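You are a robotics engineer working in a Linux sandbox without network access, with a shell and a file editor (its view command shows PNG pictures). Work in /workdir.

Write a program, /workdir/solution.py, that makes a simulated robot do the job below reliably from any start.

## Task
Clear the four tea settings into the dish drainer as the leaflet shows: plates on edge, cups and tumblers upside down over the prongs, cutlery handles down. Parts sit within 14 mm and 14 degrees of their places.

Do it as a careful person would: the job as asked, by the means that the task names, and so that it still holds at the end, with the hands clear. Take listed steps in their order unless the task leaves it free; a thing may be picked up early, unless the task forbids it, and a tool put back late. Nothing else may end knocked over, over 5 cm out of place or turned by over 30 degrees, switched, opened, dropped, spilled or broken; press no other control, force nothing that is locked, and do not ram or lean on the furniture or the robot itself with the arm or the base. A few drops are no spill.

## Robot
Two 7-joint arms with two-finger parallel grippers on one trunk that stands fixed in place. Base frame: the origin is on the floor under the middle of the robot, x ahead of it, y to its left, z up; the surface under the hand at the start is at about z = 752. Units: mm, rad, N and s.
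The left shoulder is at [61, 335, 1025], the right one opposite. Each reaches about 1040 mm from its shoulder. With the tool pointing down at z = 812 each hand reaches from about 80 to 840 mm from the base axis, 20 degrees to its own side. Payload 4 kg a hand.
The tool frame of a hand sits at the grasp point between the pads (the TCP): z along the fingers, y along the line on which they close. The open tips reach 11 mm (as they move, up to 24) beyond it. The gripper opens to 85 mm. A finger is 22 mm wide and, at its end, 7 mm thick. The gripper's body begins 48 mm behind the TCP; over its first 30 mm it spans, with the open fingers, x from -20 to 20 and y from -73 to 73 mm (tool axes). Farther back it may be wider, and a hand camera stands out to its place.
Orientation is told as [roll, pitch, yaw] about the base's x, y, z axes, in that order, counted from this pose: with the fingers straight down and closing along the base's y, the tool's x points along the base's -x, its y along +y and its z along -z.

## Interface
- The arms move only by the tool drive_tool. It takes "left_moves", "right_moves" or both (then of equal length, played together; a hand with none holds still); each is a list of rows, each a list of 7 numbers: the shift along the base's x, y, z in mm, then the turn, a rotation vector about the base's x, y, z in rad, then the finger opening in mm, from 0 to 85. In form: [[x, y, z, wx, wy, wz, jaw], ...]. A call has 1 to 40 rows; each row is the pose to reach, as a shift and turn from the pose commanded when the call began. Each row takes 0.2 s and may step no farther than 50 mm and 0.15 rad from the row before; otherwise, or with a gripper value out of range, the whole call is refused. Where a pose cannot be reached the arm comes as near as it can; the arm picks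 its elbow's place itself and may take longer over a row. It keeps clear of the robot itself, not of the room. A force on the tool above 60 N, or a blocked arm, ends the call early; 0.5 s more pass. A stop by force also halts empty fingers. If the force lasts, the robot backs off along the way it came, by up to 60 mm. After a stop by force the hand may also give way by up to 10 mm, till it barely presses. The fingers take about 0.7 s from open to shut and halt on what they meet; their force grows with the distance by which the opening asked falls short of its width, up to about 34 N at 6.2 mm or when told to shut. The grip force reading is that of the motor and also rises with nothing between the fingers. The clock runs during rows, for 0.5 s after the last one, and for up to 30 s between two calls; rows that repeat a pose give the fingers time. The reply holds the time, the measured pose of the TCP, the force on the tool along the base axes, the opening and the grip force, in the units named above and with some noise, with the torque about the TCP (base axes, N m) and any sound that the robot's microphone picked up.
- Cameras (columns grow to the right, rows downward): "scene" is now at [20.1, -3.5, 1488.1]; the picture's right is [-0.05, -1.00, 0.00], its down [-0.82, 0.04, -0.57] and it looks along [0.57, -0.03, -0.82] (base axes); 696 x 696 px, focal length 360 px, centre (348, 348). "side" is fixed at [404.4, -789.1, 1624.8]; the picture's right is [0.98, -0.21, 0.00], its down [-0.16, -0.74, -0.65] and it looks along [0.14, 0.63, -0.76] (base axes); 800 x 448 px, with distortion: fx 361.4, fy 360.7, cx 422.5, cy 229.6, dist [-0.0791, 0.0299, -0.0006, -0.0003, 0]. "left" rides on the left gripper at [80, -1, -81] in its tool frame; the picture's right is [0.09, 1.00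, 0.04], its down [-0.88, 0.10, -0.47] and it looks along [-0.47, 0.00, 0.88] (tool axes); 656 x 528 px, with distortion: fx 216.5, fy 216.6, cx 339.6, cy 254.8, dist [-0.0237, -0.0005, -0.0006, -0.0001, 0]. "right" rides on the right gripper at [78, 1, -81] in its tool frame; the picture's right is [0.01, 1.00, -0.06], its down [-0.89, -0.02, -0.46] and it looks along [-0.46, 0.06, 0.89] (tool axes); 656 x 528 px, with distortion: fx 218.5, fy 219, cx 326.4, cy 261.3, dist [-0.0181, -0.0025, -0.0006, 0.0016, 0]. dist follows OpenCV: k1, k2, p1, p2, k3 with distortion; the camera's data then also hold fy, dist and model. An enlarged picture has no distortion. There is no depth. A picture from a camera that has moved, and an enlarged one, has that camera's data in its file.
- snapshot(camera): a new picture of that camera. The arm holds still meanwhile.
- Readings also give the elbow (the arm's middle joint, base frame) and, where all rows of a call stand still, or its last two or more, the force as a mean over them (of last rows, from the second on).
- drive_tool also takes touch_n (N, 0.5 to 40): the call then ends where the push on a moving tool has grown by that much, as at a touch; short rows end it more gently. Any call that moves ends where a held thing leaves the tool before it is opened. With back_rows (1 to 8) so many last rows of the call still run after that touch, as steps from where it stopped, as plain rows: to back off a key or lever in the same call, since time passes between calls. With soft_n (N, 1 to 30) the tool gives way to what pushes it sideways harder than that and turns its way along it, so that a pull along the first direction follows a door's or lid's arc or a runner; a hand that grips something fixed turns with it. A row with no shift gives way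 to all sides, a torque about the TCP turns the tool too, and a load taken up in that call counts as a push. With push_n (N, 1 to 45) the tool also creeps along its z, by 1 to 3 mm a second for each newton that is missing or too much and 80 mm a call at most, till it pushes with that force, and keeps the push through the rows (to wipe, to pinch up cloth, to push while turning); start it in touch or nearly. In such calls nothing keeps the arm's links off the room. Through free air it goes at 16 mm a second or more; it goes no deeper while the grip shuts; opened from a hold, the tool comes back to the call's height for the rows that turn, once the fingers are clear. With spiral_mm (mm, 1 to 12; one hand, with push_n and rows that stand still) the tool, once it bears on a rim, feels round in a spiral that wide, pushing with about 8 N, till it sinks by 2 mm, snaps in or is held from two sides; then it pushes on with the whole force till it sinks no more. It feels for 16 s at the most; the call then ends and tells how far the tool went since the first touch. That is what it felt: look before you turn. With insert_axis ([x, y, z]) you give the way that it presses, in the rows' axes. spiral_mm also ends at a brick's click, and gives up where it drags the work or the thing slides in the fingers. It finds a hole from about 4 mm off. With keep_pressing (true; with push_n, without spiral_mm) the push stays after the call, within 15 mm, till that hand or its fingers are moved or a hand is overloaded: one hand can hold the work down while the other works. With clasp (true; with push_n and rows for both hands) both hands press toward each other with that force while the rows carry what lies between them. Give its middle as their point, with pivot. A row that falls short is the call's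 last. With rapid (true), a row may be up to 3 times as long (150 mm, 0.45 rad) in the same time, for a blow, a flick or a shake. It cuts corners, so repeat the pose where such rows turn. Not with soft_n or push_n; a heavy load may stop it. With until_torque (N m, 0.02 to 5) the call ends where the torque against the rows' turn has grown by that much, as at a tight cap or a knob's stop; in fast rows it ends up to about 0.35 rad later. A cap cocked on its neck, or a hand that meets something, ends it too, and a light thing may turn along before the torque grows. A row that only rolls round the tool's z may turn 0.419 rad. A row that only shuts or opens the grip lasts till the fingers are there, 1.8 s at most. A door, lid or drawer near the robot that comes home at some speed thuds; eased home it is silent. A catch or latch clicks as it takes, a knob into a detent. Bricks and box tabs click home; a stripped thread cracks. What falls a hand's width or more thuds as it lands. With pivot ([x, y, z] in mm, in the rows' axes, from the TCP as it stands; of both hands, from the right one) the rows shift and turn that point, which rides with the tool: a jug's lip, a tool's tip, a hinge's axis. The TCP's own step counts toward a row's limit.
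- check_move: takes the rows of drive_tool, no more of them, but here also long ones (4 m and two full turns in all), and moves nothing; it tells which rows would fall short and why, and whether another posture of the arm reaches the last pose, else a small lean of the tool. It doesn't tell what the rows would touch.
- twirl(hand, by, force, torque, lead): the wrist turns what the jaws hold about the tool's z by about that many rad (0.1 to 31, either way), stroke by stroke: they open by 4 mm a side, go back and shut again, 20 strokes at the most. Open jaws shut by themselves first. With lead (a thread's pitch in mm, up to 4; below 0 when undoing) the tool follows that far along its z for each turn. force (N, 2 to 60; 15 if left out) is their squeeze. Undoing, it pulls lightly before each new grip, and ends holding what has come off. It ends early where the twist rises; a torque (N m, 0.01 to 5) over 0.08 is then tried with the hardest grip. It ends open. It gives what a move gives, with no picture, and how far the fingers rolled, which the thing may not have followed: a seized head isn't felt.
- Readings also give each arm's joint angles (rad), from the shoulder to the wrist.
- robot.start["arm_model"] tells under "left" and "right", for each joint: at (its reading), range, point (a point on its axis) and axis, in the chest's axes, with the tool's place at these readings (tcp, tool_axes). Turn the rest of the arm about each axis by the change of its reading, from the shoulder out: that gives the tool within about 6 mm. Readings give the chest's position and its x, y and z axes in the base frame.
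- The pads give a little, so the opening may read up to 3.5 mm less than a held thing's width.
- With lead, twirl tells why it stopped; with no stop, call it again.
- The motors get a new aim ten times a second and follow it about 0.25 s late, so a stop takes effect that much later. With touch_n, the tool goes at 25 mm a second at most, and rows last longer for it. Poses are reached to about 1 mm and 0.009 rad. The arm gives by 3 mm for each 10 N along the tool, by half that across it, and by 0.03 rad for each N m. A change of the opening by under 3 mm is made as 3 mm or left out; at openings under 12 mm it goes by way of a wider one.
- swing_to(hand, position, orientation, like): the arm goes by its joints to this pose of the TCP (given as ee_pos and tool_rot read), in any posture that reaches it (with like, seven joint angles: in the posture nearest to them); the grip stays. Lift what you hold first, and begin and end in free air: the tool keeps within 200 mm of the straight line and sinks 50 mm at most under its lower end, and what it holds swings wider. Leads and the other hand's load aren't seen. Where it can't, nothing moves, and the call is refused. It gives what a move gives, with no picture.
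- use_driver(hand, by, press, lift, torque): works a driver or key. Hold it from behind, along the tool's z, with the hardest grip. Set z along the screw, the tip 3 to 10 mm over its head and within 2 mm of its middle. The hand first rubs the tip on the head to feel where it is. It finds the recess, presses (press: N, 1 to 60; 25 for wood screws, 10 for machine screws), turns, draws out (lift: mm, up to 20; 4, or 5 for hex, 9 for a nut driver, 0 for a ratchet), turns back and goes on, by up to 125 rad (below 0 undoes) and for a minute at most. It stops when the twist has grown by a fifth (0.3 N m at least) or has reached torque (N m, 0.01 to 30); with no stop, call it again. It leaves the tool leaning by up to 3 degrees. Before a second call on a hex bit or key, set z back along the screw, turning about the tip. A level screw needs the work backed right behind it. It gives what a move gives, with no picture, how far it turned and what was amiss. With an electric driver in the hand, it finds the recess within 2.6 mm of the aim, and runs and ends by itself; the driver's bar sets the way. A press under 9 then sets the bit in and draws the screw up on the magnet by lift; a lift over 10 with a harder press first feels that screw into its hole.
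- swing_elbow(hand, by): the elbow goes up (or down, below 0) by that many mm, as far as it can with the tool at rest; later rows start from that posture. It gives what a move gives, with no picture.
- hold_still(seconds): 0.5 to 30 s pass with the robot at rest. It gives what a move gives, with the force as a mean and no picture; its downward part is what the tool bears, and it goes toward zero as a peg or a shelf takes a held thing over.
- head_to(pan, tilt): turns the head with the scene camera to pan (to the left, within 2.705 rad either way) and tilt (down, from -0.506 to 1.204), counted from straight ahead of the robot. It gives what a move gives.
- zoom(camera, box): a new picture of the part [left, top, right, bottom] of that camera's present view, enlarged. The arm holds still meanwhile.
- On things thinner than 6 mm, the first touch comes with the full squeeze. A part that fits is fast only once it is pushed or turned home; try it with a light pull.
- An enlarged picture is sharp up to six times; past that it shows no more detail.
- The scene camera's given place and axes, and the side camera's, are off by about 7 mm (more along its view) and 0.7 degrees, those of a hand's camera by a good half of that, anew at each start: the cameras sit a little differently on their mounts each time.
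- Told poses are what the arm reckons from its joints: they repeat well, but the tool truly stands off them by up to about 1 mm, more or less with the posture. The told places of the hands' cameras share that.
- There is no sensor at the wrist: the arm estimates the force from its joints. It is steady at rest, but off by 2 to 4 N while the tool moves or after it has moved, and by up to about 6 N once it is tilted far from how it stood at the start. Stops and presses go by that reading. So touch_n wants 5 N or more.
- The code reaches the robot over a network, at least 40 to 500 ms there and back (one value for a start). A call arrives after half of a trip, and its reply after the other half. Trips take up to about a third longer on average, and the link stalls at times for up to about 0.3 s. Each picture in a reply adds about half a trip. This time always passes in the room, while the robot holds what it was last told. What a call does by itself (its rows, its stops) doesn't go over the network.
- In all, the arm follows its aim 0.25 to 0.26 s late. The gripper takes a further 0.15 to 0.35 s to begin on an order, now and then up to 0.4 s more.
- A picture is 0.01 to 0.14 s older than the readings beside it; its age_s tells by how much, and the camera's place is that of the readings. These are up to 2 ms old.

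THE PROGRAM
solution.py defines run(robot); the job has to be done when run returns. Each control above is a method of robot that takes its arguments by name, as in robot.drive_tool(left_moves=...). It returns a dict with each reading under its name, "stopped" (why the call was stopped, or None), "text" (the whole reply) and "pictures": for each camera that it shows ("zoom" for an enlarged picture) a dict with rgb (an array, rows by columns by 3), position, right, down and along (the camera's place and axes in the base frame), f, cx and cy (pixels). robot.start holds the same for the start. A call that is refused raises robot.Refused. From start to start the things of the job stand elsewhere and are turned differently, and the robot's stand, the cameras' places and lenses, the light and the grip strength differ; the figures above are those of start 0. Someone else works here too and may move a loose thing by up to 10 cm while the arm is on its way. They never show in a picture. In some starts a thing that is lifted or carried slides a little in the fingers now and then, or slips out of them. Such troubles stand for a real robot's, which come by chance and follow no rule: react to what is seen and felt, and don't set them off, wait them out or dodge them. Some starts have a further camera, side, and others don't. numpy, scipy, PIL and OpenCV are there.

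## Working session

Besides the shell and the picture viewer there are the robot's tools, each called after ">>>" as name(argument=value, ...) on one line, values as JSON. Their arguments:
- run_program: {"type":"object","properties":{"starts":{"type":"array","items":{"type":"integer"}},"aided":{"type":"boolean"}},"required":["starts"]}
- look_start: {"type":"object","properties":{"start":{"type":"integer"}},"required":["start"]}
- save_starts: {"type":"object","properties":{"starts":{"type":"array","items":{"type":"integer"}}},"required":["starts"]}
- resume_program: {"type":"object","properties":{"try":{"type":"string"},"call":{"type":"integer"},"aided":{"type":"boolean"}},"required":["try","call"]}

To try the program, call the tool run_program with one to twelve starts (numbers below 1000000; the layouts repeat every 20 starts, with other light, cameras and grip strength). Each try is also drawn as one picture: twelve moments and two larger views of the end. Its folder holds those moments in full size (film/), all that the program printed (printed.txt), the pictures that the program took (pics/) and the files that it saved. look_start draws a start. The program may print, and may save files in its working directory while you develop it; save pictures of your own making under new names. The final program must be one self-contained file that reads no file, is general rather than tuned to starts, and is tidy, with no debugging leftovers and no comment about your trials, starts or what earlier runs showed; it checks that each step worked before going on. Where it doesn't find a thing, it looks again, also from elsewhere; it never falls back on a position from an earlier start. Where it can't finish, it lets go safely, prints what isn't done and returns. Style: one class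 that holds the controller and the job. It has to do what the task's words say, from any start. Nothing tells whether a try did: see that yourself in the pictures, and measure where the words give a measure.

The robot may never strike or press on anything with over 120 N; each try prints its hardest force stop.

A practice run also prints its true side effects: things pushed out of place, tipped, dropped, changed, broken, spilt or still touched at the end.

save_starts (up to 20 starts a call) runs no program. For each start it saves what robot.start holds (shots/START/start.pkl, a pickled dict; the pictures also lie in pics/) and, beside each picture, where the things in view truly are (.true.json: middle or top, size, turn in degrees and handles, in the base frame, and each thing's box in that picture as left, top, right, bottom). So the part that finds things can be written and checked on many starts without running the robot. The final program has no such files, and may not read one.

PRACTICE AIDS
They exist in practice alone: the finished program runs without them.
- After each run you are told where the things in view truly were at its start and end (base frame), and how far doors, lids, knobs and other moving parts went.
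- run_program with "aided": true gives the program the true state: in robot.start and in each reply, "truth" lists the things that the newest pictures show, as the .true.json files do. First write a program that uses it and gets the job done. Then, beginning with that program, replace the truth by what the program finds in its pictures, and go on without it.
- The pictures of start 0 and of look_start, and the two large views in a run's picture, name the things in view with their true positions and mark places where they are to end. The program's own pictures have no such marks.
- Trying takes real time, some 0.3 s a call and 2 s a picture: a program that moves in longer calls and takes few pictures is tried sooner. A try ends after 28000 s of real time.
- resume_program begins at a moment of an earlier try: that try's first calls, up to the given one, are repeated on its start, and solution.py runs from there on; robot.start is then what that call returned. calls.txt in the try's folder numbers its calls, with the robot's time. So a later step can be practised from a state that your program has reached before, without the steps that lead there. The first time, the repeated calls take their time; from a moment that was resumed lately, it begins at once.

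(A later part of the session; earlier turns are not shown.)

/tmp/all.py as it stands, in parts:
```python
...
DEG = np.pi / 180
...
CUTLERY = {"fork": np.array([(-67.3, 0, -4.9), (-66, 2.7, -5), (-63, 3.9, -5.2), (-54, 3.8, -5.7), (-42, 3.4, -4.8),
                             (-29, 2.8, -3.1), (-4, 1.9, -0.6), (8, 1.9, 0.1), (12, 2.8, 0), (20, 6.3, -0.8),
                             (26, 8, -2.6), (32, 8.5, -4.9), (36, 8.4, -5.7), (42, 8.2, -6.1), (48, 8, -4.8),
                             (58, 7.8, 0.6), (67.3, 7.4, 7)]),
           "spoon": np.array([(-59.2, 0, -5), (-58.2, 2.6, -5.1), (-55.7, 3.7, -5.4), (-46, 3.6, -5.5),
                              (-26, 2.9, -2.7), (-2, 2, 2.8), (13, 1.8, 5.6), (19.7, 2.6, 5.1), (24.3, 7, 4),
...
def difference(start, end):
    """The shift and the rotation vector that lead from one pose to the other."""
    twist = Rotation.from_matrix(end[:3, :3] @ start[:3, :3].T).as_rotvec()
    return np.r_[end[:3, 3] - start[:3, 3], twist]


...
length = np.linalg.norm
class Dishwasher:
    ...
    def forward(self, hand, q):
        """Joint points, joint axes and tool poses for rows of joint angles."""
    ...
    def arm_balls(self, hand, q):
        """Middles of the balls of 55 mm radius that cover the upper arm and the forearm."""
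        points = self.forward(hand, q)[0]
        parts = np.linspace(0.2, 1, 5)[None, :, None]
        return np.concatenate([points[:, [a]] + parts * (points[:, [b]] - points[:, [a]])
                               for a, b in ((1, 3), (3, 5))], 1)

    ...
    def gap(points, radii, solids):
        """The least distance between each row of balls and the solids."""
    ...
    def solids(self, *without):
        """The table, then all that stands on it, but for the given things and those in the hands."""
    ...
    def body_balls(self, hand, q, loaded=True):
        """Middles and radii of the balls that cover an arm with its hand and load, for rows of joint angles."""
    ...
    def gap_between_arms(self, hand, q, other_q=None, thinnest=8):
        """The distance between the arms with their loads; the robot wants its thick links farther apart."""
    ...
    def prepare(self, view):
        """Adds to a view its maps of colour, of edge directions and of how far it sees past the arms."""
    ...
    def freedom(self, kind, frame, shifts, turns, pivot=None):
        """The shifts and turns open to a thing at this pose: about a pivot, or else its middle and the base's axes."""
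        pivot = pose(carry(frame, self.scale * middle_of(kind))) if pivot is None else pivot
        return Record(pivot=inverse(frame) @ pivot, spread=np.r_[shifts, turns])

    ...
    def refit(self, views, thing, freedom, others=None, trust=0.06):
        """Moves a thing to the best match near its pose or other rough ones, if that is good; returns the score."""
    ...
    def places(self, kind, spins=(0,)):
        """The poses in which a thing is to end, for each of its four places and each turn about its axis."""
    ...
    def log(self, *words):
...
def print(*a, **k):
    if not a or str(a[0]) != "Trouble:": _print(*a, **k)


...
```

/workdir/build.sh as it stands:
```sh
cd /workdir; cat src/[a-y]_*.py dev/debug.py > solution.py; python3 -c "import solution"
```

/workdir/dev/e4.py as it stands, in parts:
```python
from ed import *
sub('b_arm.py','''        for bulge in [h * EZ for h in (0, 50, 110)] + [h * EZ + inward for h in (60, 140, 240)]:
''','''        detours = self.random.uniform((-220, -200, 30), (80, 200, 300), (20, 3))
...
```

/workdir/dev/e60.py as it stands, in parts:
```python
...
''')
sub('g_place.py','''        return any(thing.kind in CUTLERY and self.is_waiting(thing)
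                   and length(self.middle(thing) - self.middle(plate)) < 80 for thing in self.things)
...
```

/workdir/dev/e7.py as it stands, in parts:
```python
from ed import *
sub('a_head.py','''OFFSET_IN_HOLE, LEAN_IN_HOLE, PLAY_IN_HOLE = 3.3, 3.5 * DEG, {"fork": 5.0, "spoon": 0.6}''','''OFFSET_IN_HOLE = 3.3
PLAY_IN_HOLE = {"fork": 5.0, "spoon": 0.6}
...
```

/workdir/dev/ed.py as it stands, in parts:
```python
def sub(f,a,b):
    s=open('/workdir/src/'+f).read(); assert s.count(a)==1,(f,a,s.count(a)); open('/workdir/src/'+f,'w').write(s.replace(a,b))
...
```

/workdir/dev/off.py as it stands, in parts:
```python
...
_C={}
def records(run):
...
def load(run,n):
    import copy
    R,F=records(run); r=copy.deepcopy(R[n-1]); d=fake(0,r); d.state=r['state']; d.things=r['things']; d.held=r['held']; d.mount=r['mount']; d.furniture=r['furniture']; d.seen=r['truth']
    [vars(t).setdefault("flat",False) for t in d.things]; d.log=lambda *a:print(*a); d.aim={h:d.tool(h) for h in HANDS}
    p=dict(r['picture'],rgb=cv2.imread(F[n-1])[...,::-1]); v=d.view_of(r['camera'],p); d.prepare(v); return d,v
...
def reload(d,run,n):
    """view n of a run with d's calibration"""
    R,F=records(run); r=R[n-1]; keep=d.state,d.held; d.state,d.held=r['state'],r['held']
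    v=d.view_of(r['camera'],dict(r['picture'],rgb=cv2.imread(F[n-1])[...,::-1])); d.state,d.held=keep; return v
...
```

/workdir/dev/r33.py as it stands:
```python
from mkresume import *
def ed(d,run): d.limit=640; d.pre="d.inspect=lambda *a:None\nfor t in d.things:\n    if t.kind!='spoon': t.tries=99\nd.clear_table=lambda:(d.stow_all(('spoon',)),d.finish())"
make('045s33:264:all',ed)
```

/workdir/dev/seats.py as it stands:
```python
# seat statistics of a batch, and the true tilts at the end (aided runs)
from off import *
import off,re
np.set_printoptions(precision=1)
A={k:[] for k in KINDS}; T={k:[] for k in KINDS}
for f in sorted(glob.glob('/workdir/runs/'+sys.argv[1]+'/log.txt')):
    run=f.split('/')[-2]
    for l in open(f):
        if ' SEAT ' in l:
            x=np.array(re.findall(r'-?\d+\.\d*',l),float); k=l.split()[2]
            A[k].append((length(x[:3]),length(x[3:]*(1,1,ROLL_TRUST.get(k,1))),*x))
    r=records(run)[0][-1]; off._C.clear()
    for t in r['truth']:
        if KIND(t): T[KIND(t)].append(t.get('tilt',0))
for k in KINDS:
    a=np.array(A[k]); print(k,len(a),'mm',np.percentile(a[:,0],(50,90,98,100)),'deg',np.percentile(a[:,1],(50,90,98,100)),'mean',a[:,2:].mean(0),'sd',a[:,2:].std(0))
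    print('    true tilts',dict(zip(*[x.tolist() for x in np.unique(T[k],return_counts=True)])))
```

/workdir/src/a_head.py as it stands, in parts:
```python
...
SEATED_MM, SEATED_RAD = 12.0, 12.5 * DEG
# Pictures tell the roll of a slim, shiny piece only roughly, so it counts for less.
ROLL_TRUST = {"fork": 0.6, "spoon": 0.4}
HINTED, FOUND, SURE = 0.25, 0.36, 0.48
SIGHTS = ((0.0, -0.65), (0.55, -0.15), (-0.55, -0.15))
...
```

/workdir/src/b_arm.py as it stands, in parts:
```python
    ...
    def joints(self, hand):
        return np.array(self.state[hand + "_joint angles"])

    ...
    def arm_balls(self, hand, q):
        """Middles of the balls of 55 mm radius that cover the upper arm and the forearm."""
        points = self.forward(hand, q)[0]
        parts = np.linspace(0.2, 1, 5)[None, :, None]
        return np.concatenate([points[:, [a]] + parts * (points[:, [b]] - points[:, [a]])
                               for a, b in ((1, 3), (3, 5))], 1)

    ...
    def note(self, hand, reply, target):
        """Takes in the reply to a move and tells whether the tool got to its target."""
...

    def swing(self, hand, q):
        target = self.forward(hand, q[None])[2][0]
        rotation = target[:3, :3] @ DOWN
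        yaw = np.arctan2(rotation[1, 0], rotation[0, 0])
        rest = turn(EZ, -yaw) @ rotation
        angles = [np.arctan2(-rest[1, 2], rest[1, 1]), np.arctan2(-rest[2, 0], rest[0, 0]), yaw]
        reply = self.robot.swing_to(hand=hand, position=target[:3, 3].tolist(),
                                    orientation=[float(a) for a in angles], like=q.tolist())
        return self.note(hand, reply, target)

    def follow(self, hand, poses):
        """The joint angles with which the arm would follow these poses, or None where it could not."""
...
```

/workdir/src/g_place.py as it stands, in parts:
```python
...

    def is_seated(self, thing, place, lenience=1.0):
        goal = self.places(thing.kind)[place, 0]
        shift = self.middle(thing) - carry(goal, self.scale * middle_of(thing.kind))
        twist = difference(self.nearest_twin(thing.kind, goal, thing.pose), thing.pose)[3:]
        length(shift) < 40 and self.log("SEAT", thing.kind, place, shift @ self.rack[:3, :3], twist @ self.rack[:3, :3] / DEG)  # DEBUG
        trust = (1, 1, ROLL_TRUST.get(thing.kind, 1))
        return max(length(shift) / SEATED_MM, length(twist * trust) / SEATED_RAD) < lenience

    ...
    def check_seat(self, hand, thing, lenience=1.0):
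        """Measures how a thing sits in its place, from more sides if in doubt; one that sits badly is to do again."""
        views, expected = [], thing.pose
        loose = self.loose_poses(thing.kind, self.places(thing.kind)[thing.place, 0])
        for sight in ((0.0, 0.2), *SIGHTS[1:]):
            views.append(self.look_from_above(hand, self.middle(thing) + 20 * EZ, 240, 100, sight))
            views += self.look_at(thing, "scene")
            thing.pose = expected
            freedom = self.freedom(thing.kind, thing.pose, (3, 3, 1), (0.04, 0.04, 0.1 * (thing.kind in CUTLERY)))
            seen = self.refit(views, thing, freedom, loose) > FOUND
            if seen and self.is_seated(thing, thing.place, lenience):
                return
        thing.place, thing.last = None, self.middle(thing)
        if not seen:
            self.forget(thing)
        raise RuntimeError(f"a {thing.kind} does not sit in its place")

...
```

>>> resume_program(try="044_start33", call=314, aided=true)

```text
start 33: the program ran to its end; ended at 462 s after 0 calls; force stops 0; side effects: none; picture: runs/046_start33/film.png
truly, at the start (base frame, mm): dish drainer middle [486.0, -108.0, 789.0], turned -100.0 degrees; blue cake plate middle [415.0, 218.0, 751.0], turned -59.0 degrees; cake fork middle [405.0, 234.0, 763.0], turned 31.0 degrees; coffee spoon middle [425.0, 204.0, 760.0], turned -149.0 degrees; blue cup middle [636.0, 409.0, 768.0], turned -60.0 degrees; yellow tumbler middle [453.0, 429.0, 779.0], turned 100.0 degrees; blue cake plate middle [580.0, 203.0, 751.0], turned -116.0 degrees; cake fork middle [588.0, 221.0, 763.0], turned -26.0 degrees; coffee spoon middle [571.0, 182.0, 761.0], turned 154.0 degrees; blue cup middle [509.0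, -593.0, 768.0], turned -148.0 degrees; yellow tumbler middle [518.0, 370.0, 779.0], turned 50.0 degrees; blue cake plate middle [375.0, -415.0, 751.0], turned -106.0 degrees; cake fork middle [380.0, -396.0, 763.0], turned -16.0 degrees; coffee spoon middle [370.0, -429.0, 760.0], turned -22.0 degrees; blue cup middle [601.0, -556.0, 768.0], turned -158.0 degrees; yellow tumbler middle [399.0, -587.0, 779.0], turned -118.0 degrees
truly, at the end (base frame, mm): dish drainer middle [486.0, -108.0, 789.0], turned -100.0 degrees; blue cake plate middle [415.0, 218.0, 751.0], turned -59.0 degrees; cake fork middle [405.0, 234.0, 763.0], turned 31.0 degrees; coffee spoon middle [389.0, -41.0, 810.0], turned 70.0 degrees; blue cup middle [636.0, 409.0, 768.0], turned -60.0 degrees; yellow tumbler middle [453.0, 429.0, 779.0], turned 100.0 degrees; blue cake plate middle [580.0, 203.0, 751.0], turned -116.0 degrees; cake fork middle [588.0, 221.0, 763.0], turned -26.0 degrees; coffee spoon middle [396.0, 1.0, 810.0], turned 72.0 degrees; blue cup middle [509.0, -593.0, 768.0], turned -148.0 degrees; yellow tumbler middle [518.0, 370.0, 779.0], turned 50.0 degrees; blue cake plate middle [375.0, -415.0, 751.0], turned -106.0 degrees; cake fork middle [380.0, -396.0, 763.0], turned -16.0 degrees; coffee spoon middle [412.0, 86.0, 810.0], turned 70.0 degrees; blue cup middle [601.0, -556.0, 768.0], turned -158.0 degrees; yellow tumbler middle [399.0, -587.0, 779.0], turned -118.0 degrees
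Traceback (most recent call last):
  File "solution.py", line 2013, in run
                                 ~~~~~~~~~~~~~^^
  File "<string>", line 4, in <lambda>
NameError: name 'd' is not defined. Did you mean: 'id'?
```

```bash
cd /workdir/dev && sed -i 's/lambda:(d.stow_all/lambda d=d:(d.stow_all/' r33.py && python3 -W ignore r33.py
```

```text
045_start33 (185, 264.4, 'zoom') [('spoon', False), ('fork', False), ('fork', False), ('fork', False)]
```

>>> resume_program(try="044_start33", call=314, aided=true)

```text
start 33: the program ran to its end; ended at 462 s after 0 calls; force stops 0; side effects: none; picture: runs/047_start33/film.png
truly, at the start (base frame, mm): dish drainer middle [486.0, -108.0, 789.0], turned -100.0 degrees; blue cake plate middle [415.0, 218.0, 751.0], turned -59.0 degrees; cake fork middle [405.0, 234.0, 763.0], turned 31.0 degrees; coffee spoon middle [425.0, 204.0, 760.0], turned -149.0 degrees; blue cup middle [636.0, 409.0, 768.0], turned -60.0 degrees; yellow tumbler middle [453.0, 429.0, 779.0], turned 100.0 degrees; blue cake plate middle [580.0, 203.0, 751.0], turned -116.0 degrees; cake fork middle [588.0, 221.0, 763.0], turned -26.0 degrees; coffee spoon middle [571.0, 182.0, 761.0], turned 154.0 degrees; blue cup middle [509.0, -593.0, 768.0], turned -148.0 degrees; yellow tumbler middle [518.0, 370.0, 779.0], turned 50.0 degrees; blue cake plate middle [375.0, -415.0, 751.0], turned -106.0 degrees; cake fork middle [380.0, -396.0, 763.0], turned -16.0 degrees; coffee spoon middle [370.0, -429.0, 760.0], turned -22.0 degrees; blue cup middle [601.0, -556.0, 768.0], turned -158.0 degrees; yellow tumbler middle [399.0, -587.0, 779.0], turned -118.0 degrees
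truly, at the end (base frame, mm): dish drainer middle [486.0, -108.0, 789.0], turned -100.0 degrees; blue cake plate middle [415.0, 218.0, 751.0], turned -59.0 degrees; cake fork middle [405.0, 234.0, 763.0], turned 31.0 degrees; coffee spoon middle [389.0, -41.0, 810.0], turned 70.0 degrees; blue cup middle [636.0, 409.0, 768.0], turned -60.0 degrees; yellow tumbler middle [453.0, 429.0, 779.0], turned 100.0 degrees; blue cake plate middle [580.0, 203.0, 751.0], turned -116.0 degrees; cake fork middle [588.0, 221.0, 763.0], turned -26.0 degrees; coffee spoon middle [396.0, 1.0, 810.0], turned 72.0 degrees; blue cup middle [509.0, -593.0, 768.0], turned -148.0 degrees; yellow tumbler middle [518.0, 370.0, 779.0], turned 50.0 degrees; blue cake plate middle [375.0, -415.0, 751.0], turned -106.0 degrees; cake fork middle [380.0, -396.0, 763.0], turned -16.0 degrees; coffee spoon middle [412.0, 86.0, 810.0], turned 70.0 degrees; blue cup middle [601.0, -556.0, 768.0], turned -158.0 degrees; yellow tumbler middle [399.0, -587.0, 779.0], turned -118.0 degrees
ries)  # DEBUG
    ~~~~~~~~^^^^^^^^^^^^^^^^^^^^^^^^^^^^^^^^^^
  File "solution.py", line 1964, in log
    pickle.dump({k: x for k, x in vars(self).items() if k not in ("robot", "logfile", "state", "seen", "first_survey", "lens", "take_bearings", "inspect")} | {"clock": self.state["clock"]}, f)
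    ~~~~~~~~~~~^^^^^^^^^^^^^^^^^^^^^^^^^^^^^^^^^^^^^^^^^^^^^^^^^^^^^^^^^^^^^^^^^^^^^^^^^^^^^^^^^^^^^^^^^^^^^^^^^^^^^^^^^^^^^^^^^^^^^^^^^^^^^^^^^^^^^^^^^^^^^^^^^^^^^^^^^^^^^^^^^^^^^^^^^^^^^^^^^
_pickle.PicklingError: Can't pickle <function <lambda> at 0x7f90a1afa8e0>: import of module '<run_path>' failed
```

```bash
cd /workdir && grep -v "refit \(cup\|tumbler\|plate\)" runs/047_start33/log.txt | cut -c1-330 | head -50
```

```text
 462 ===== spoon 0
 462 Traceback (most recent call last):
  File "solution.py", line 2013, in run
                                 ~~~~~~~~~~~~~^^
  File "<string>", line 4, in <lambda>
  File "solution.py", line 1919, in stow_all
    self.log("=====", thing.kind, thing.tries)  # DEBUG
    ~~~~~~~~^^^^^^^^^^^^^^^^^^^^^^^^^^^^^^^^^^
  File "solution.py", line 1964, in log
    pickle.dump({k: x for k, x in vars(self).items() if k not in ("robot", "logfile", "state", "seen", "first_survey", "lens", "take_bearings", "inspect")} | {"clock": self.state["clock"]}, f)
    ~~~~~~~~~~~^^^^^^^^^^^^^^^^^^^^^^^^^^^^^^^^^^^^^^^^^^^^^^^^^^^^^^^^^^^^^^^^^^^^^^^^^^^^^^^^^^^^^^^^^^^^^^^^^^^^^^^^^^^^^^^^^^^^^^^^^^^^^^^^^^^^^^^^^^^^^^^^^^^^^^^^^^^^^^^^^^^^^^^^^^^^^^^^^
_pickle.PicklingError: Can't pickle <function <lambda> at 0x7f90a1afa8e0>: import of module '<run_path>' failed
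```

```bash
cd /workdir && sed -i 's/"take_bearings", "inspect")}/"take_bearings", "inspect", "clear_table")}/' dev/debug.py && sh build.sh && grep -c '"clear_table")' solution.py && ls dev/res && ls runs | tail -3
```

```text
1
264.pkl
045_start39
046_start33
047_start33
```

>>> resume_program(try="044_start33", call=314, aided=true)

```text
start 33: the program ran to its end; ended at 651 s after 110 calls; force stops 0; side effects: tea spoon3 is still touched; picture: runs/048_start33/film.png
truly, at the start (base frame, mm): dish drainer middle [486.0, -108.0, 789.0], turned -100.0 degrees; blue cake plate middle [415.0, 218.0, 751.0], turned -59.0 degrees; cake fork middle [405.0, 234.0, 763.0], turned 31.0 degrees; coffee spoon middle [425.0, 204.0, 760.0], turned -149.0 degrees; blue cup middle [636.0, 409.0, 768.0], turned -60.0 degrees; yellow tumbler middle [453.0, 429.0, 779.0], turned 100.0 degrees; blue cake plate middle [580.0, 203.0, 751.0], turned -116.0 degrees; cake fork middle [588.0, 221.0, 763.0], turned -26.0 degrees; coffee spoon middle [571.0, 182.0, 761.0], turned 154.0 degrees; blue cup middle [509.0, -593.0, 768.0], turned -148.0 degrees; yellow tumbler middle [518.0, 370.0, 779.0], turned 50.0 degrees; blue cake plate middle [375.0, -415.0, 751.0], turned -106.0 degrees; cake fork middle [380.0, -396.0, 763.0], turned -16.0 degrees; coffee spoon middle [370.0, -429.0, 760.0], turned -22.0 degrees; blue cup middle [601.0, -556.0, 768.0], turned -158.0 degrees; yellow tumbler middle [399.0, -587.0, 779.0], turned -118.0 degrees
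truly, at the end (base frame, mm): dish drainer middle [487.0, -97.0, 789.0], turned -102.0 degrees; blue cake plate middle [415.0, 218.0, 751.0], turned -59.0 degrees; cake fork middle [405.0, 234.0, 763.0], turned 31.0 degrees; coffee spoon middle [399.0, -28.0, 809.0], turned 31.0 degrees; blue cup middle [636.0, 409.0, 768.0], turned -60.0 degrees; yellow tumbler middle [453.0, 429.0, 779.0], turned 100.0 degrees; blue cake plate middle [580.0, 203.0, 751.0], turned -116.0 degrees; cake fork middle [588.0, 221.0, 763.0], turned -26.0 degrees; coffee spoon middle [401.0, 16.0, 809.0], turned 71.0 degrees; blue cup middle [509.0, -593.0, 768.0], turned -148.0 degrees; yellow tumbler middle [518.0, 370.0, 779.0], turned 50.0 degrees; blue cake plate middle [375.0, -415.0, 751.0], turned -106.0 degrees; cake fork middle [380.0, -396.0, 763.0], turned -16.0 degrees; coffee spoon middle [412.0, 103.0, 807.0], turned 134.0 degrees; blue cup middle [601.0, -556.0, 768.0], turned -158.0 degrees; yellow tumbler middle [399.0, -587.0, 779.0], turned -118.0 degrees
 "<string>", line 4, in <lambda>
  File "solution.py", line 1921, in stow_all
    worked = self.attempt(self.search if thing.pose is None else self.stow, thing)
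  File "solution.py", line 1900, in attempt
    self.log("TROUBLE", trouble); self.trouble(trouble)  # DEBUG
                                  ~~~~~~~~~~~~^^^^^^^^^
  File "solution.py", line 1992, in trouble
    if self.state["clock"] > getattr(self, "limit", 3300): raise ValueError("practice time is up")
                                                           ^^^^^^^^^^^^^^^^^^^^^^^^^^^^^^^^^^^^^^^
ValueError: practice time is up
```

```bash
cd /workdir; grep -v "refit \(cup\|tumbler\|plate\)" runs/048_start33/log.txt | cut -c1-420 | head -44
```

```text
 462 ===== spoon 0
 466   v1 refit fork 0.72 [ 544. -415.  763.] y20 t2 d [-1.2 -0.4  0.   0.   0.   0.3]
 466   v1 refit spoon 0.70 [ 560. -450.  762.] y-159 t2 d [-0.7  0.2  0.  -0.  -0.   0.1]
 466 pick right handle cost 0.1 z [ 0.  0. -1.] jaw 19 [-0.3  0.7 -0.2  1.5  0.1  0.9 -2.6]
 470   v2 refit spoon 0.64 [ 560. -450.  762.] y-159 t2 d [ 0.4 -0.1  0.   0.   0.  -0.1]
 473 gripped 5.9 want 6.0 [-2.1, 0.1, -0.2]
 475 meet cost 3.1 [322. -20. 153.] [-1.   0.7 -0.2  1.8 -0.8  1.2 -2.3] [ 1.5  1.2 -0.1  1.3  2.   1.3  1.5]
 503    short: left None [ -9.5 -53.3 -14.9  -0.    0.1  -0.1] [ 1.5  1.2 -0.1  1.4  1.9  1.4  1.5] ['clock: 502.6', 'left hand out of reach, approached as far as the arm can: row 30 (row 30: the arm would meet the other arm; short by 19.0 mm and 0.035 rad)', "left joints allow a turn about the tool's z of: [0.524, -5.236]"]
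 506    short: left None [ -62.5  -86.4 -129.3    0.1    0.1   -0.2] [ 1.1  1.3 -0.8  1.4  2.5  2.   1.8] ['clock: 505.9', 'left hand out of reach, approached as far as the arm can: row 4 (row 4: the arm would meet the other arm; short by 19.0 mm and 0.035 rad)', "left joints allow a turn about the tool's z of: [0.0, -5.061]"]
 506 TROUBLE the left arm finds no free way
 506 ===== spoon 1
 506 meet cost 1.6 [322. -20. 153.] [-1.   0.7 -0.2  1.8 -0.8  1.2 -2.3] [ 1.2  1.4 -0.8  1.3  2.5  1.7  1.8]
 523    short: left None [ -3.1 -56.1  -9.   -0.1  -0.1  -0.1] [ 1.2  1.2 -0.6  1.4  2.1  1.6  1.7] ['clock: 522.9', 'left hand out of reach, approached as far as the arm can: row 33 (row 33: the arm would meet the other arm; short by 14.0 mm and 0.052 rad)', "left joints allow a turn about the tool's z of: [0.698, -5.411]"]
 526    short: left None [ -0.4 -28.1  -3.8  -0.1  -0.1  -0.1] [ 1.   1.7 -1.4  1.4  3.   1.9  2.2] ['clock: 525.9', 'left hand out of reach, approached as far as the arm can: row 1 (row 1: the arm would meet the other arm; short by 10.0 mm and 0.035 rad)', "left joints allow a turn about the tool's z of: [0.0, -5.236]"]
 526 TROUBLE the left arm finds no free way
 526 ===== spoon 2
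 526 meet cost 2.1 [322. -20. 153.] [-1.   0.7 -0.2  1.8 -0.8  1.2 -2.3] [ 1.2  1.4 -0.8  1.3  2.5  1.7  1.8]
 550    short: left None [ -3.5 -42.9  -7.1   0.   -0.1  -0.1] [ 1.   1.6 -1.3  1.4  2.8  1.9  2. ] ['clock: 550.0', 'left hand out of reach, approached as far as the arm can: row 3 (row 3: the arm would meet the other arm; short by 22.0 mm and 0.087 rad)', "left joints allow a turn about the tool's z of: [0.0, -5.236]"]
 550 TROUBLE the left arm finds no free way
 550 put down right spoon [411.2  43.2  29.1] [-0.2 -0.   1. ]
 574    short: right stopped in row 21 (right hand): the force on the tool changed by as much as was asked; the commanded pose now lies on the row's line, as far along as the tool got [  0.4  -0.4 -10.1   0.   -0.   -0. ] [-0.8  0.7 -0.3  1.9  0.   0.5 -1.6] ['clock: 573.8', "right joints allow a turn about the tool's z of: [2.443, -5.585]", "stopped in row 21 (right hand): the force on the tool changed by as much as
 574 touched -3.9419770907625207 [-0.4, 1.7, -0.6]
 578 ===== spoon 3
 592 SEARCH spoon 10 [71.5 45.3 37.6 49.5 37.8 33.5 36.3 36.2 30.7 31.9 36.3 26.5]
 605   examined 13 [ 445.  -520.   757.4] [69.2 36.4 58.6 41. ]
 605   v13 found spoon 0.69 [ 450. -526.  747.] y-119 t4
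 605 ===== spoon 3
 614   v14 refit spoon 0.69 [ 451. -526.  747.] y-119 t4 d [ 0.2  0.4  0.   0.   0.  -0.3]
 614 pick right shallow cost 2.4 z [ 0.1 -0.  -1. ] jaw 19 [-0.6  0.5 -0.2  1.9  0.1  0.7 -1.7]
 618   v15 refit spoon 0.67 [ 450. -526.  747.] y-119 t4 d [-0.7 -0.9  0.   0.   0.   0.2]
 621    short: right stopped in row 4 (right hand): the force on the tool changed by as much as was asked; the commanded pose now lies on the row's line, as far along as the tool got [-0.1  0.5 -5.5 -0.   0.  -0. ] [-0.6  0.7 -0.2  2.   0.3  0.4 -1.8] ['clock: 621.3', "right joints allow a turn about the tool's z of: [2.443, -5.76]", "stopped in row 4 (right hand): the force on the tool changed by as much as was aske
 624 gripped 5.7 want 6.0 [-0.4, 0.9, 0.2]
 626 meet cost 4.5 [322. -20. 153.] [-1.3  0.8 -0.7  1.8 -0.5  1.  -2.5] [ 1.5  1.2 -0.1  1.3  2.   1.3  1.5]
 646    short: left None [ -1.6 -77.7 -10.6   0.2  -0.3  -0.2] [ 1.3  1.2 -0.6  1.4  2.1  1.6  1.3] ['clock: 646.3', 'left hand out of reach, approached as far as the arm can: row 27 (row 27: the arm would meet the other arm; short by 18.0 mm and 0.105 rad)', "left joints allow a turn about the tool's z of: [0.698, 0.0]"]
 648    short: left None [ -0.1 -61.9 -42.6   0.1   0.   -0.1] [ 1.4  1.2 -0.4  1.4  2.1  1.7  1.5] ['clock: 648.2', 'left hand out of reach, approached as far as the arm can: row 6 (row 6: the arm would meet the other arm; short by 37.0 mm and 0.07 rad)', "left joints allow a turn about the tool's z of: [0.175, -5.061]"]
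 651    short: left None [-18.1 -77.4 -91.4   0.1   0.1  -0.2] [ 1.1  1.4 -1.   1.4  2.6  2.   1.9] ['clock: 651.0', 'left hand out of reach, approached as far as the arm can: row 3 (row 3: the arm would meet the other arm; short by 18.0 mm and 0.035 rad)', "left joints allow a turn about the tool's z of: [0.0, -4.887]"]
 651 TROUBLE the left arm finds no free way
 651 Traceback (most recent call last):
  File "solution.py", line 1897, in attempt
    action(*arguments)
    ~~~~~~^^^^^^^^^^^^
  File "solution.py", line 1887, in stow
    hand = self.hand_over(hand)
  File "solution.py", line 1672, in hand_over
```

View /workdir/runs/048_start33/film.png

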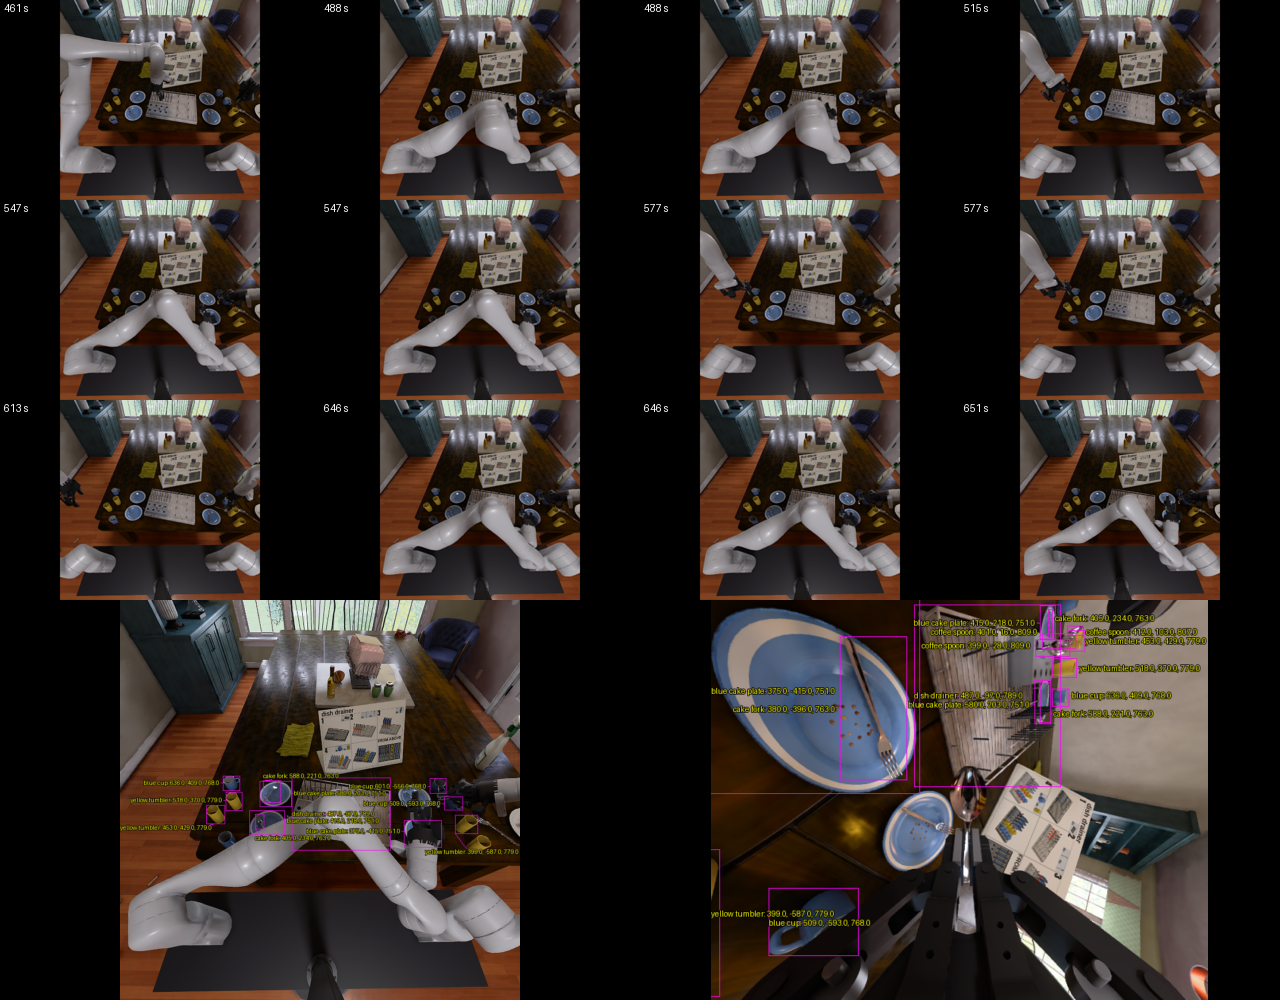

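```bash
cd /workdir/dev && export OMP_NUM_THREADS=1 OPENBLAS_NUM_THREADS=1 && cat > t54.py <<'P'
from off import *
np.set_printoptions(precision=0)
d,_=load('045_start33',60)
print(d.arm['right'].points, d.table)
qr=np.array([[-1,.7,-.2,1.8,-.8,1.2,-2.3]])
for q in ([1.5,1.2,-.1,1.3,2,1.3,1.5],[1.5,1.2,-.1,1.4,1.9,1.4,1.5],[1.1,1.3,-.8,1.4,2.5,2,1.8],[1.2,1.2,-.6,1.4,2.1,1.6,1.7],[1,1.7,-1.4,1.4,3,1.9,2.2],[1,1.6,-1.3,1.4,2.8,1.9,2],[1.3,1.2,-.6,1.4,2.1,1.6,1.3]):
    q=np.array([q]); P,_,T=d.forward('left',q); pts,r=d.body_balls('left',q,False)
    k=np.argmin(length(pts[0,:,:2]-d.arm['right'].points[0,:2],axis=1)-r)
    print('elbow',P[0,3],'wrist',P[0,5],'tcp',T[0,:3,3],'gap arms',d.gap_between_arms('left',q,qr,45),'column',length(pts[0,k,:2]-d.arm['right'].points[0,:2]).round(),r[k],pts[0,k],'solids',d.gap(d.arm_balls('left',q),55.,d.solids()))
P
python3 -W ignore t54.py; cd ..; echo; grep -l "would meet" runs/0[23]*/log.txt runs/045*/log.txt | tr '\n' ' '; echo; grep -h "out of reach" runs/029*/log.txt runs/03*/log.txt runs/04[1-5]*/log.txt | cut -c1-260 | head -20
```

```text
[[  60. -330.  897.]
 [  64. -326. 1025.]
 [ 131. -395. 1212.]
 [ 189. -463. 1403.]
 [ 327. -307. 1409.]
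 [ 399. -229. 1411.]
 [ 399. -229. 1243.]] 742.4266419154872
elbow [  93.  -60. 1178.] wrist [  70. -250.  928.] tcp [ 346. -389.  911.] gap arms [46.] column 81.0 55.0 [  70. -250.  928.] solids [131.]
elbow [  93.  -60. 1178.] wrist [  67. -224.  911.] tcp [ 359. -325.  890.] gap arms [72.] column 106.0 55.0 [  67. -224.  911.] solids [113.]
elbow [ 250.  -27. 1142.] wrist [  97. -226.  952.] tcp [ 396. -292. 1000.] gap arms [51.] column 110.0 55.0 [  97. -226.  952.] solids [155.]
elbow [ 208.  -32. 1181.] wrist [  91. -229.  965.] tcp [ 383. -315.  907.] gap arms [41.] column 106.0 55.0 [  91. -229.  965.] solids [168.]
elbow [295. -16. 977.] wrist [  63. -221.  924.] tcp [ 334. -361.  873.] gap arms [75.] column 98.0 47.0 [ 106. -243.  916.] solids [86.]
elbow [ 296.  -19. 1019.] wrist [  71. -224.  940.] tcp [ 348. -347.  877.] gap arms [61.] column 107.0 55.0 [  71. -224.  940.] solids [120.]
elbow [ 171.  -45. 1181.] wrist [  35. -229.  965.] tcp [ 317. -344.  907.] gap arms [40.] column 85.0 47.0 [  80. -247.  956.] solids [168.]

runs/020_start46/log.txt runs/020_start47/log.txt runs/020_start62/log.txt 
 628    short: right None [ 0.3  0.3 70.4 -0.   0.  -0. ] [ 0.8  1.2  1.2  0.1 -1.   2.  -2.4] ['clock: 628.0', 'right hand out of reach, approached as far as the arm can: row 1 (row 1: joint 4, 6 at its end (1 is at the shoulder); short by 24.0 mm and 0.0 rad
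```

```bash
cd /workdir/dev && export OMP_NUM_THREADS=1 OPENBLAS_NUM_THREADS=1 && python3 - <<'P'
from ed import *
sub('b_arm.py','''that cover the upper arm and the forearm."""''','''that cover the shoulder's column, the upper arm and the forearm."""''')
sub('b_arm.py','for a, b in ((1, 3), (3, 5))], 1)','for a, b in ((0, 1), (1, 3), (3, 5))], 1)')
sub('b_arm.py','''        return self.note(hand, reply, target)

    def follow''','''        np.abs(np.array(reply[hand + "_joint angles"]) - q).max() > 0.1 and self.log("   POSTURE", hand, q, reply[hand + "_joint angles"])  # DEBUG
        return self.note(hand, reply, target) and np.abs(self.joints(hand) - q).max() < 0.35

    def follow''')
sub('b_arm.py','''    def swing(self, hand, q):
''','''    def swing(self, hand, q):
        """Takes the arm by its joints to a posture; tells whether it got there."""
''')
P
sed -n 30,80p off.py; grep -n "def look\b" -A32 ../src/c_see.py; grep -n "def fit" -A32 ../src/d_match.py
```

```text
    if not hasattr(v,'arms'): v.arms=[]
    d.prepare(v); return v
KIND=lambda t: next((k for k in ('plate','cup','tumbler','fork','spoon') if k in t['name']),None)
def tpose(d,t):
    k=KIND(t); c=np.array(t['centre']); yaw=t['yaw']*DEG if 'yaw' in t else 0
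    if k in CUTLERY: return pose(c,turn(EZ,yaw)@turn(EY,2.2*DEG))
    if k=='cup': c=c-10.2*d.scale*heading(yaw)
    return pose((c[0],c[1],d.table),turn(EZ,yaw))
_C={}
def records(run):
    if run not in _C:
        R=[]
        with open(f'/workdir/runs/{run}/views.pkl','rb') as f:
            while True:
                try: R.append(pickle.load(f))
                except EOFError: break
        _C[run]=(R,sorted(glob.glob(f'/workdir/runs/{run}/pics/*_zoom.png'),key=lambda p:int(p.split('/')[-1].split('_')[0])))
    return _C[run]
def load(run,n):
    import copy
    R,F=records(run); r=copy.deepcopy(R[n-1]); d=fake(0,r); d.state=r['state']; d.things=r['things']; d.held=r['held']; d.mount=r['mount']; d.furniture=r['furniture']; d.seen=r['truth']
    [vars(t).setdefault("flat",False) for t in d.things]; d.log=lambda *a:print(*a); d.aim={h:d.tool(h) for h in HANDS}
    p=dict(r['picture'],rgb=cv2.imread(F[n-1])[...,::-1]); v=d.view_of(r['camera'],p); d.prepare(v); return d,v
def show(d,v,things=None,mask=True):
    im=np.ascontiguousarray(np.clip(v.rgb*1.25,0,255).astype(np.uint8))
    if mask: im[cv2.morphologyEx((v.clear>5000).astype(np.uint8),cv2.MORPH_GRADIENT,np.ones((2,2)))>0]=(255,0,255)
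    for t in (d.things if things is None else things):
        if t.pose is not None and (d.middle(t)-v.pose[:3,3])@v.pose[:3,2]>40:
            draw(d,v,t.kind,t.pose,im)
            if t.kind=='cup': cv2.polylines(im,[d.project(v,carry(t.pose,d.scale*HANDLE)).astype(np.int32)],False,(255,0,0),1)
    return im
def reload(d,run,n):
    """view n of a run with d's calibration"""
    R,F=records(run); r=R[n-1]; keep=d.state,d.held; d.state,d.held=r['state'],r['held']
    v=d.view_of(r['camera'],dict(r['picture'],rgb=cv2.imread(F[n-1])[...,::-1])); d.state,d.held=keep; return v
def resurvey(run,n,res=None):
    """the survey whose last tile is view n; first survey from dev/res/<res>.pkl or the run's own"""
    d,_=load(run,n); R,F=records(run); d.travel=lambda *a,**k:None; d.plan_parking=lambda *a:0
    def build(n):
        it=iter(range(n-7,n+1)); d.zoom=lambda *a:reload(d,run,next(it)); keep=d.state; d.state=R[n-1]['state']; v=d.survey(); d.state=keep; return v
    if res:
        S=pickle.load(open(f'/workdir/dev/res/{res}.pkl','rb')); d.lens=S['lens']; f=d.first_survey=S['first_survey']; f.rgb=f.rgb.astype(np.float32)
    else:
        import json; J=json.load(open(sorted(glob.glob(f'/workdir/runs/{run}/pics/*_scene.json'))[1])); d.lens['scene']=dict(J,rgb=np.zeros((696,696,3),np.uint8))
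        k=next(r['n'] for r in R[1:] if r['camera']=='scene')+7; d.first_survey=build(k); d.first_survey.things=[t for t in R[k+8]['things'] if t.pose is not None]
    return d,build(n)
def recal(d,run):
    """redo the calibration of an old run with the present code; things move along with the drainer's change"""
    T,S,rack,sc=pickle.load(open('/workdir/dev/cal.pkl','rb'))[run]; R,F=records(run)
    import json; J=json.load(open(sorted(glob.glob(f'/workdir/runs/{run}/pics/*_scene.json'))[1])); d.lens['scene']=dict(R[0]['picture'],f=J['f'],cx=J['cx'],cy=J['cy'],rgb=np.zeros((696,696,3),np.uint8))
    old=d.view_of('scene',d.lens['scene']); P=np.array([d.middle(t) for t in R[22]['things'] if t.kind in ROUND and t.pose is not None]); px=d.project(old,P)
44:    def look(self, camera, points=None, margin=0.0):
45-        """A new view: enlarged on the points and a margin round them, or else the whole picture."""
46-        if points is not None:
47-            told = self.tool(camera) @ self.mount[camera] if camera in HANDS else None
48-            whole = self.view_of(camera, self.lens[camera], told)
49-            around = margin * np.r_[whole.pose[:3, :3].T, -whole.pose[:3, :3].T]
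50-            pixels = self.project(whole, (np.reshape(points, (-1, 1, 3)) + around).reshape(-1, 3))
51-            size = np.array(whole.rgb.shape[1::-1])
52-            low, high = np.clip(pixels.min(0), 0, size), np.clip(pixels.max(0), 0, size)
53-            if (high - low).min() > 12:
54-                return self.zoom(camera, (*low, *high))
55-        self.lens[camera] = self.robot.snapshot(camera=camera)["pictures"][camera]
56-        return self.view_of(camera, self.lens[camera])
57-
58-    def survey(self, gain):
59-        """A view of the whole table from the head, pieced together and so many times enlarged, with the arms aside."""
60-        for hand in self.inner_first():
61-            self.travel(self.aside.setdefault(hand, self.plan_parking(hand, PARKING[1])))
62-        view = self.view_of("scene", self.lens["scene"])
63-        height, width = view.rgb.shape[:2]
64-        side, top = width // gain, height // 2 - width // 4
65-        view.focal, view.centre = gain * view.focal, gain * (view.centre - (0, top))
66-        view.rgb, view.distortion = np.zeros((side * gain ** 2 // 2, side * gain ** 2, 3), np.uint8), ()
67-        for x, y in product(side * np.arange(gain), top + side * np.arange(gain // 2)):
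68-            self.paste(self.zoom("scene", (x, y, x + side, y + side)), view)
69-        return view
70-
71-    @staticmethod
72-    def paste(part, whole):
73-        gain = whole.focal / part.focal
74-        cv2.warpAffine(part.rgb.astype(np.uint8), np.c_[np.diag(gain), whole.centre - gain * part.centre],
75-                       whole.rgb.shape[1::-1], whole.rgb, borderMode=cv2.BORDER_TRANSPARENT)
76-
142:    def fit(self, views, kind, seeds, freedom, blur=3.0):
143-        """The pose that matches best near the seeds, at a cost that grows with the freedom it uses."""
144-        seeds, pivot = np.reshape(seeds, (-1, 4, 4)), freedom.pivot
145-        changes, count, reach = np.zeros((len(seeds), 6)), 14 * np.count_nonzero(freedom.spread), 1.0
146-        while reach * blur > 0.125:
147-            draws = self.random.normal(size=(len(seeds), max(count, 200 // len(seeds)), 6))
148-            draws *= reach * self.random.choice([0.0, 0.3, 0.8], draws.shape) * (freedom.spread > 0)
149-            draws[:, 0] = 0
150-            draws = (draws + changes[:, None]).reshape(-1, 6)
151-            tried = nudged(np.eye(4), draws * freedom.spread) @ inverse(pivot)
152-            tried = np.repeat(seeds @ pivot, len(draws) // len(seeds), 0) @ tried
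153-            scores = self.match(views, kind, tried, max(0.5, reach * blur)).score - 0.005 * (draws ** 2).sum(1)
154-            scores = scores.reshape(len(seeds), -1)
155-            order = np.argsort(-scores.max(1))[:max(1, int(0.75 * len(seeds)))]
156-            best = order * scores.shape[1] + scores.argmax(1)[order]
157-            seeds, changes, reach = seeds[order], draws[best], 0.78 * reach
158-        return tried[best[0]]
159-
160-    def outline(self, view, thing):
161-        lines = self.contours(thing.kind, thing.pose[None], view.pose[:3, 3])[0]
162-        return [self.project(view, carry(thing.pose, self.scale * line[0])).astype(np.int32) for line in lines]
163-
164-    @staticmethod
165-    def pixels_across(view, point, width):
166-        return int(width * view.focal[0] / length(point - view.pose[:3, 3])) + 1
167-
168-    def cover(self, view, image, thing, margin):
169-        """Blanks a thing and a margin round it in an image of a view."""
170-        lines = self.outline(view, thing)
171-        border = np.r_[lines[0], lines[1][::-1]] if thing.kind in CUTLERY else cv2.convexHull(np.vstack(lines))
172-        cv2.fillPoly(image, [border], 0)
173-        cv2.polylines(image, [border, *lines[2:]], True, 0, self.pixels_across(view, self.middle(thing), 2 * margin))
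174-
```

```bash
cd /workdir/dev && export OMP_NUM_THREADS=1 OPENBLAS_NUM_THREADS=1 && cat > t55.py <<'P'
# standing cutlery at the end of debug runs: one-view estimate (as the program had it) vs fit on all 8 hand views
from off import *
import off
np.set_printoptions(precision=0)
for run in sys.argv[1:]:
    R,F=records(run); n=len(R); d,_=load(run,n); d.log=lambda *a:0; d.report=lambda *a:0
    V=[reload(d,run,k) for k in range(n-15,n+1) if R[k-1]['camera']!='scene' or k in (n,n-4)]
    for v in V: d.prepare(v)
    out=[]
    for t in sorted((t for t in d.things if t.kind in CUTLERY and t.place is not None),key=lambda t:(t.kind,t.place)):
        goal=d.places(t.kind)[t.place,0]; a=difference(goal,t.pose)[3:]
        d.refit(V,t,d.freedom(t.kind,t.pose,(3,3,1),(.04,.04,.2)))
        c=difference(goal,t.pose); out.append('%s%d %.0fmm %.0f(r%.0f/%.0f)'%(t.kind[0],t.place,length(c[:3]),length(c[3:])/DEG,c[5]/DEG,a[2]/DEG))
    print(run[:3],run[9:],' '.join(out),flush=True); off._C.clear()
P
(timeout 560 python3 -W ignore t55.py 045_start33 045_start35 045_start39 039_start160 039_start161 039_start162 039_start163 > /tmp/a.txt 2>&1 &) ; sleep 5; timeout 550 python3 -W ignore t55.py 039_start164 039_start165 039_start166 039_start167 039_start168 039_start169 039_start180 039_start181; sleep 5; cat /tmp/a.txt
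```

```text
039 164 f0 7mm 8(r1/9) f1 7mm 9(r1/5) f2 7mm 8(r-5/-2) f3 7mm 11(r8/8) s0 2mm 4(r1/1) s1 2mm 3(r1/1) s2 3mm 4(r-1/1) s3 2mm 4(r-1/1)
039 165 f0 7mm 12(r9/7) f1 6mm 12(r10/10) f2 7mm 9(r6/7) f3 6mm 8(r3/2) s0 1mm 4(r-0/3) s1 3mm 4(r0/5) s2 5mm 10(r7/10) s3 3mm 7(r2/-1)
039 166 f0 9mm 4(r2/4) f1 8mm 6(r-1/-11) f2 8mm 8(r-3/-5) f3 7mm 6(r-0/5) s0 1mm 6(r1/-2) s1 1mm 5(r-1/1) s2 2mm 6(r3/3) s3 2mm 5(r-1/3)
039 167 f0 7mm 7(r-0/4) f1 7mm 7(r1/1) f2 7mm 9(r3/-1) f3 7mm 11(r2/-3) s0 3mm 8(r5/6) s1 2mm 5(r2/3) s2 2mm 5(r-1/-1) s3 2mm 5(r-1/-2)
039 168 f0 6mm 12(r3/6) f1 7mm 10(r7/9) f2 7mm 10(r6/7) f3 7mm 7(r2/2) s0 2mm 12(r-12/-14) s1 2mm 6(r-4/1) s2 3mm 6(r1/5) s3 2mm 6(r3/5)
039 169 f0 8mm 10(r2/3) f1 9mm 7(r3/1) f2 8mm 7(r2/-1) f3 7mm 10(r-6/-8) s0 2mm 5(r-3/-1) s1 1mm 5(r-3/-0) s2 2mm 5(r1/4) s3 2mm 6(r-2/2)
039 180 f0 6mm 10(r4/10) f1 7mm 12(r7/10) f2 6mm 7(r1/2) f3 7mm 7(r-1/1) s0 2mm 6(r-1/-3) s1 2mm 4(r1/4) s2 1mm 7(r5/6) s3 2mm 8(r5/3)
039 181 f0 6mm 5(r0/5) f1 7mm 10(r-2/-3) f2 7mm 6(r2/3) f3 7mm 6(r2/4) s0 1mm 7(r3/1) s1 1mm 4(r-1/0) s2 2mm 6(r3/6) s3 2mm 7(r3/8)
045 33 f0 8mm 10(r3/3) f1 6mm 11(r5/8) f2 7mm 11(r4/5) f3 6mm 7(r1/-3) s0 1mm 9(r3/5) s1 2mm 9(r6/6) s2 2mm 3(r1/9) s3 1mm 5(r-2/1)
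045 35 f0 7mm 6(r1/6) f1 7mm 8(r5/6) f2 6mm 11(r6/7) f3 7mm 8(r2/4) s0 6mm 6(r2/2) s1 10mm 10(r8/8) s2 2mm 8(r-3/-2) s3 7mm 9(r5/5)
045 39 f0 7mm 9(r2/2) f1 7mm 7(r3/-5) f2 7mm 7(r3/6) f3 7mm 6(r1/1) s0 8mm 10(r6/6) s1 2mm 7(r4/7) s2 7mm 14(r-5/-6) s3 1mm 4(r-1/-1)
039 160 f0 7mm 7(r3/9) f1 7mm 9(r6/8) f2 7mm 8(r4/4) f3 7mm 8(r1/1) s0 1mm 4(r-1/-5) s1 2mm 5(r4/2) s2 2mm 5(r4/4) s3 2mm 3(r-2/1)
039 161 f0 6mm 10(r5/10) f1 7mm 10(r6/8) f2 7mm 6(r-0/1) f3 7mm 9(r6/6) s0 6mm 10(r-2/-1) s1 2mm 5(r-2/-6) s2 2mm 7(r2/7) s3 2mm 7(r0/1)
039 162 f0 8mm 7(r-1/6) f1 7mm 5(r-0/7) f2 7mm 8(r4/6) f3 7mm 13(r6/6) s0 2mm 4(r-3/-4) s1 2mm 3(r-2/-6) s2 2mm 5(r1/-1) s3 2mm 5(r3/4)
039 163 f0 7mm 13(r6/10) f1 7mm 7(r1/1) f2 7mm 9(r5/7) f3 6mm 9(r1/1) s0 2mm 3(r-0/-2) s1 3mm 3(r-0/1) s2 3mm 2(r1/3) s3 2mm 4(r1/2)
```

```bash
cd /workdir/dev && export OMP_NUM_THREADS=1 OPENBLAS_NUM_THREADS=1 && python3 - <<'P'
from ed import *
sub('a_head.py','''# Pictures tell the roll of a slim, shiny piece only roughly, so it counts for less.
ROLL_TRUST = {"fork": 0.6, "spoon": 0.4}''','''# Pictures tell the roll of a slim, shiny piece only roughly, so it counts for less against the piece.
ROLL_TRUST = 0.7''')
sub('g_place.py','def is_seated(self, thing, place, lenience=1.0):','def is_seated(self, thing, place, lenience, roll_trust=ROLL_TRUST):')
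sub('g_place.py','trust = (1, 1, ROLL_TRUST.get(thing.kind, 1))','trust = (1, 1, roll_trust if thing.kind in CUTLERY else 1)')
sub('g_place.py','for sight in ((0.0, 0.2), *SIGHTS[1:]):','for sight, roll_trust in zip(((0.0, 0.2), *SIGHTS[1:]), (1, 1, ROLL_TRUST)):')
sub('g_place.py','self.is_seated(thing, thing.place, lenience):','self.is_seated(thing, thing.place, lenience, roll_trust):')
P
sed -i 's/ROLL_TRUST.get(k,1)/1/' seats.py
cd .. && sh build.sh
```

```text
(no output)
```

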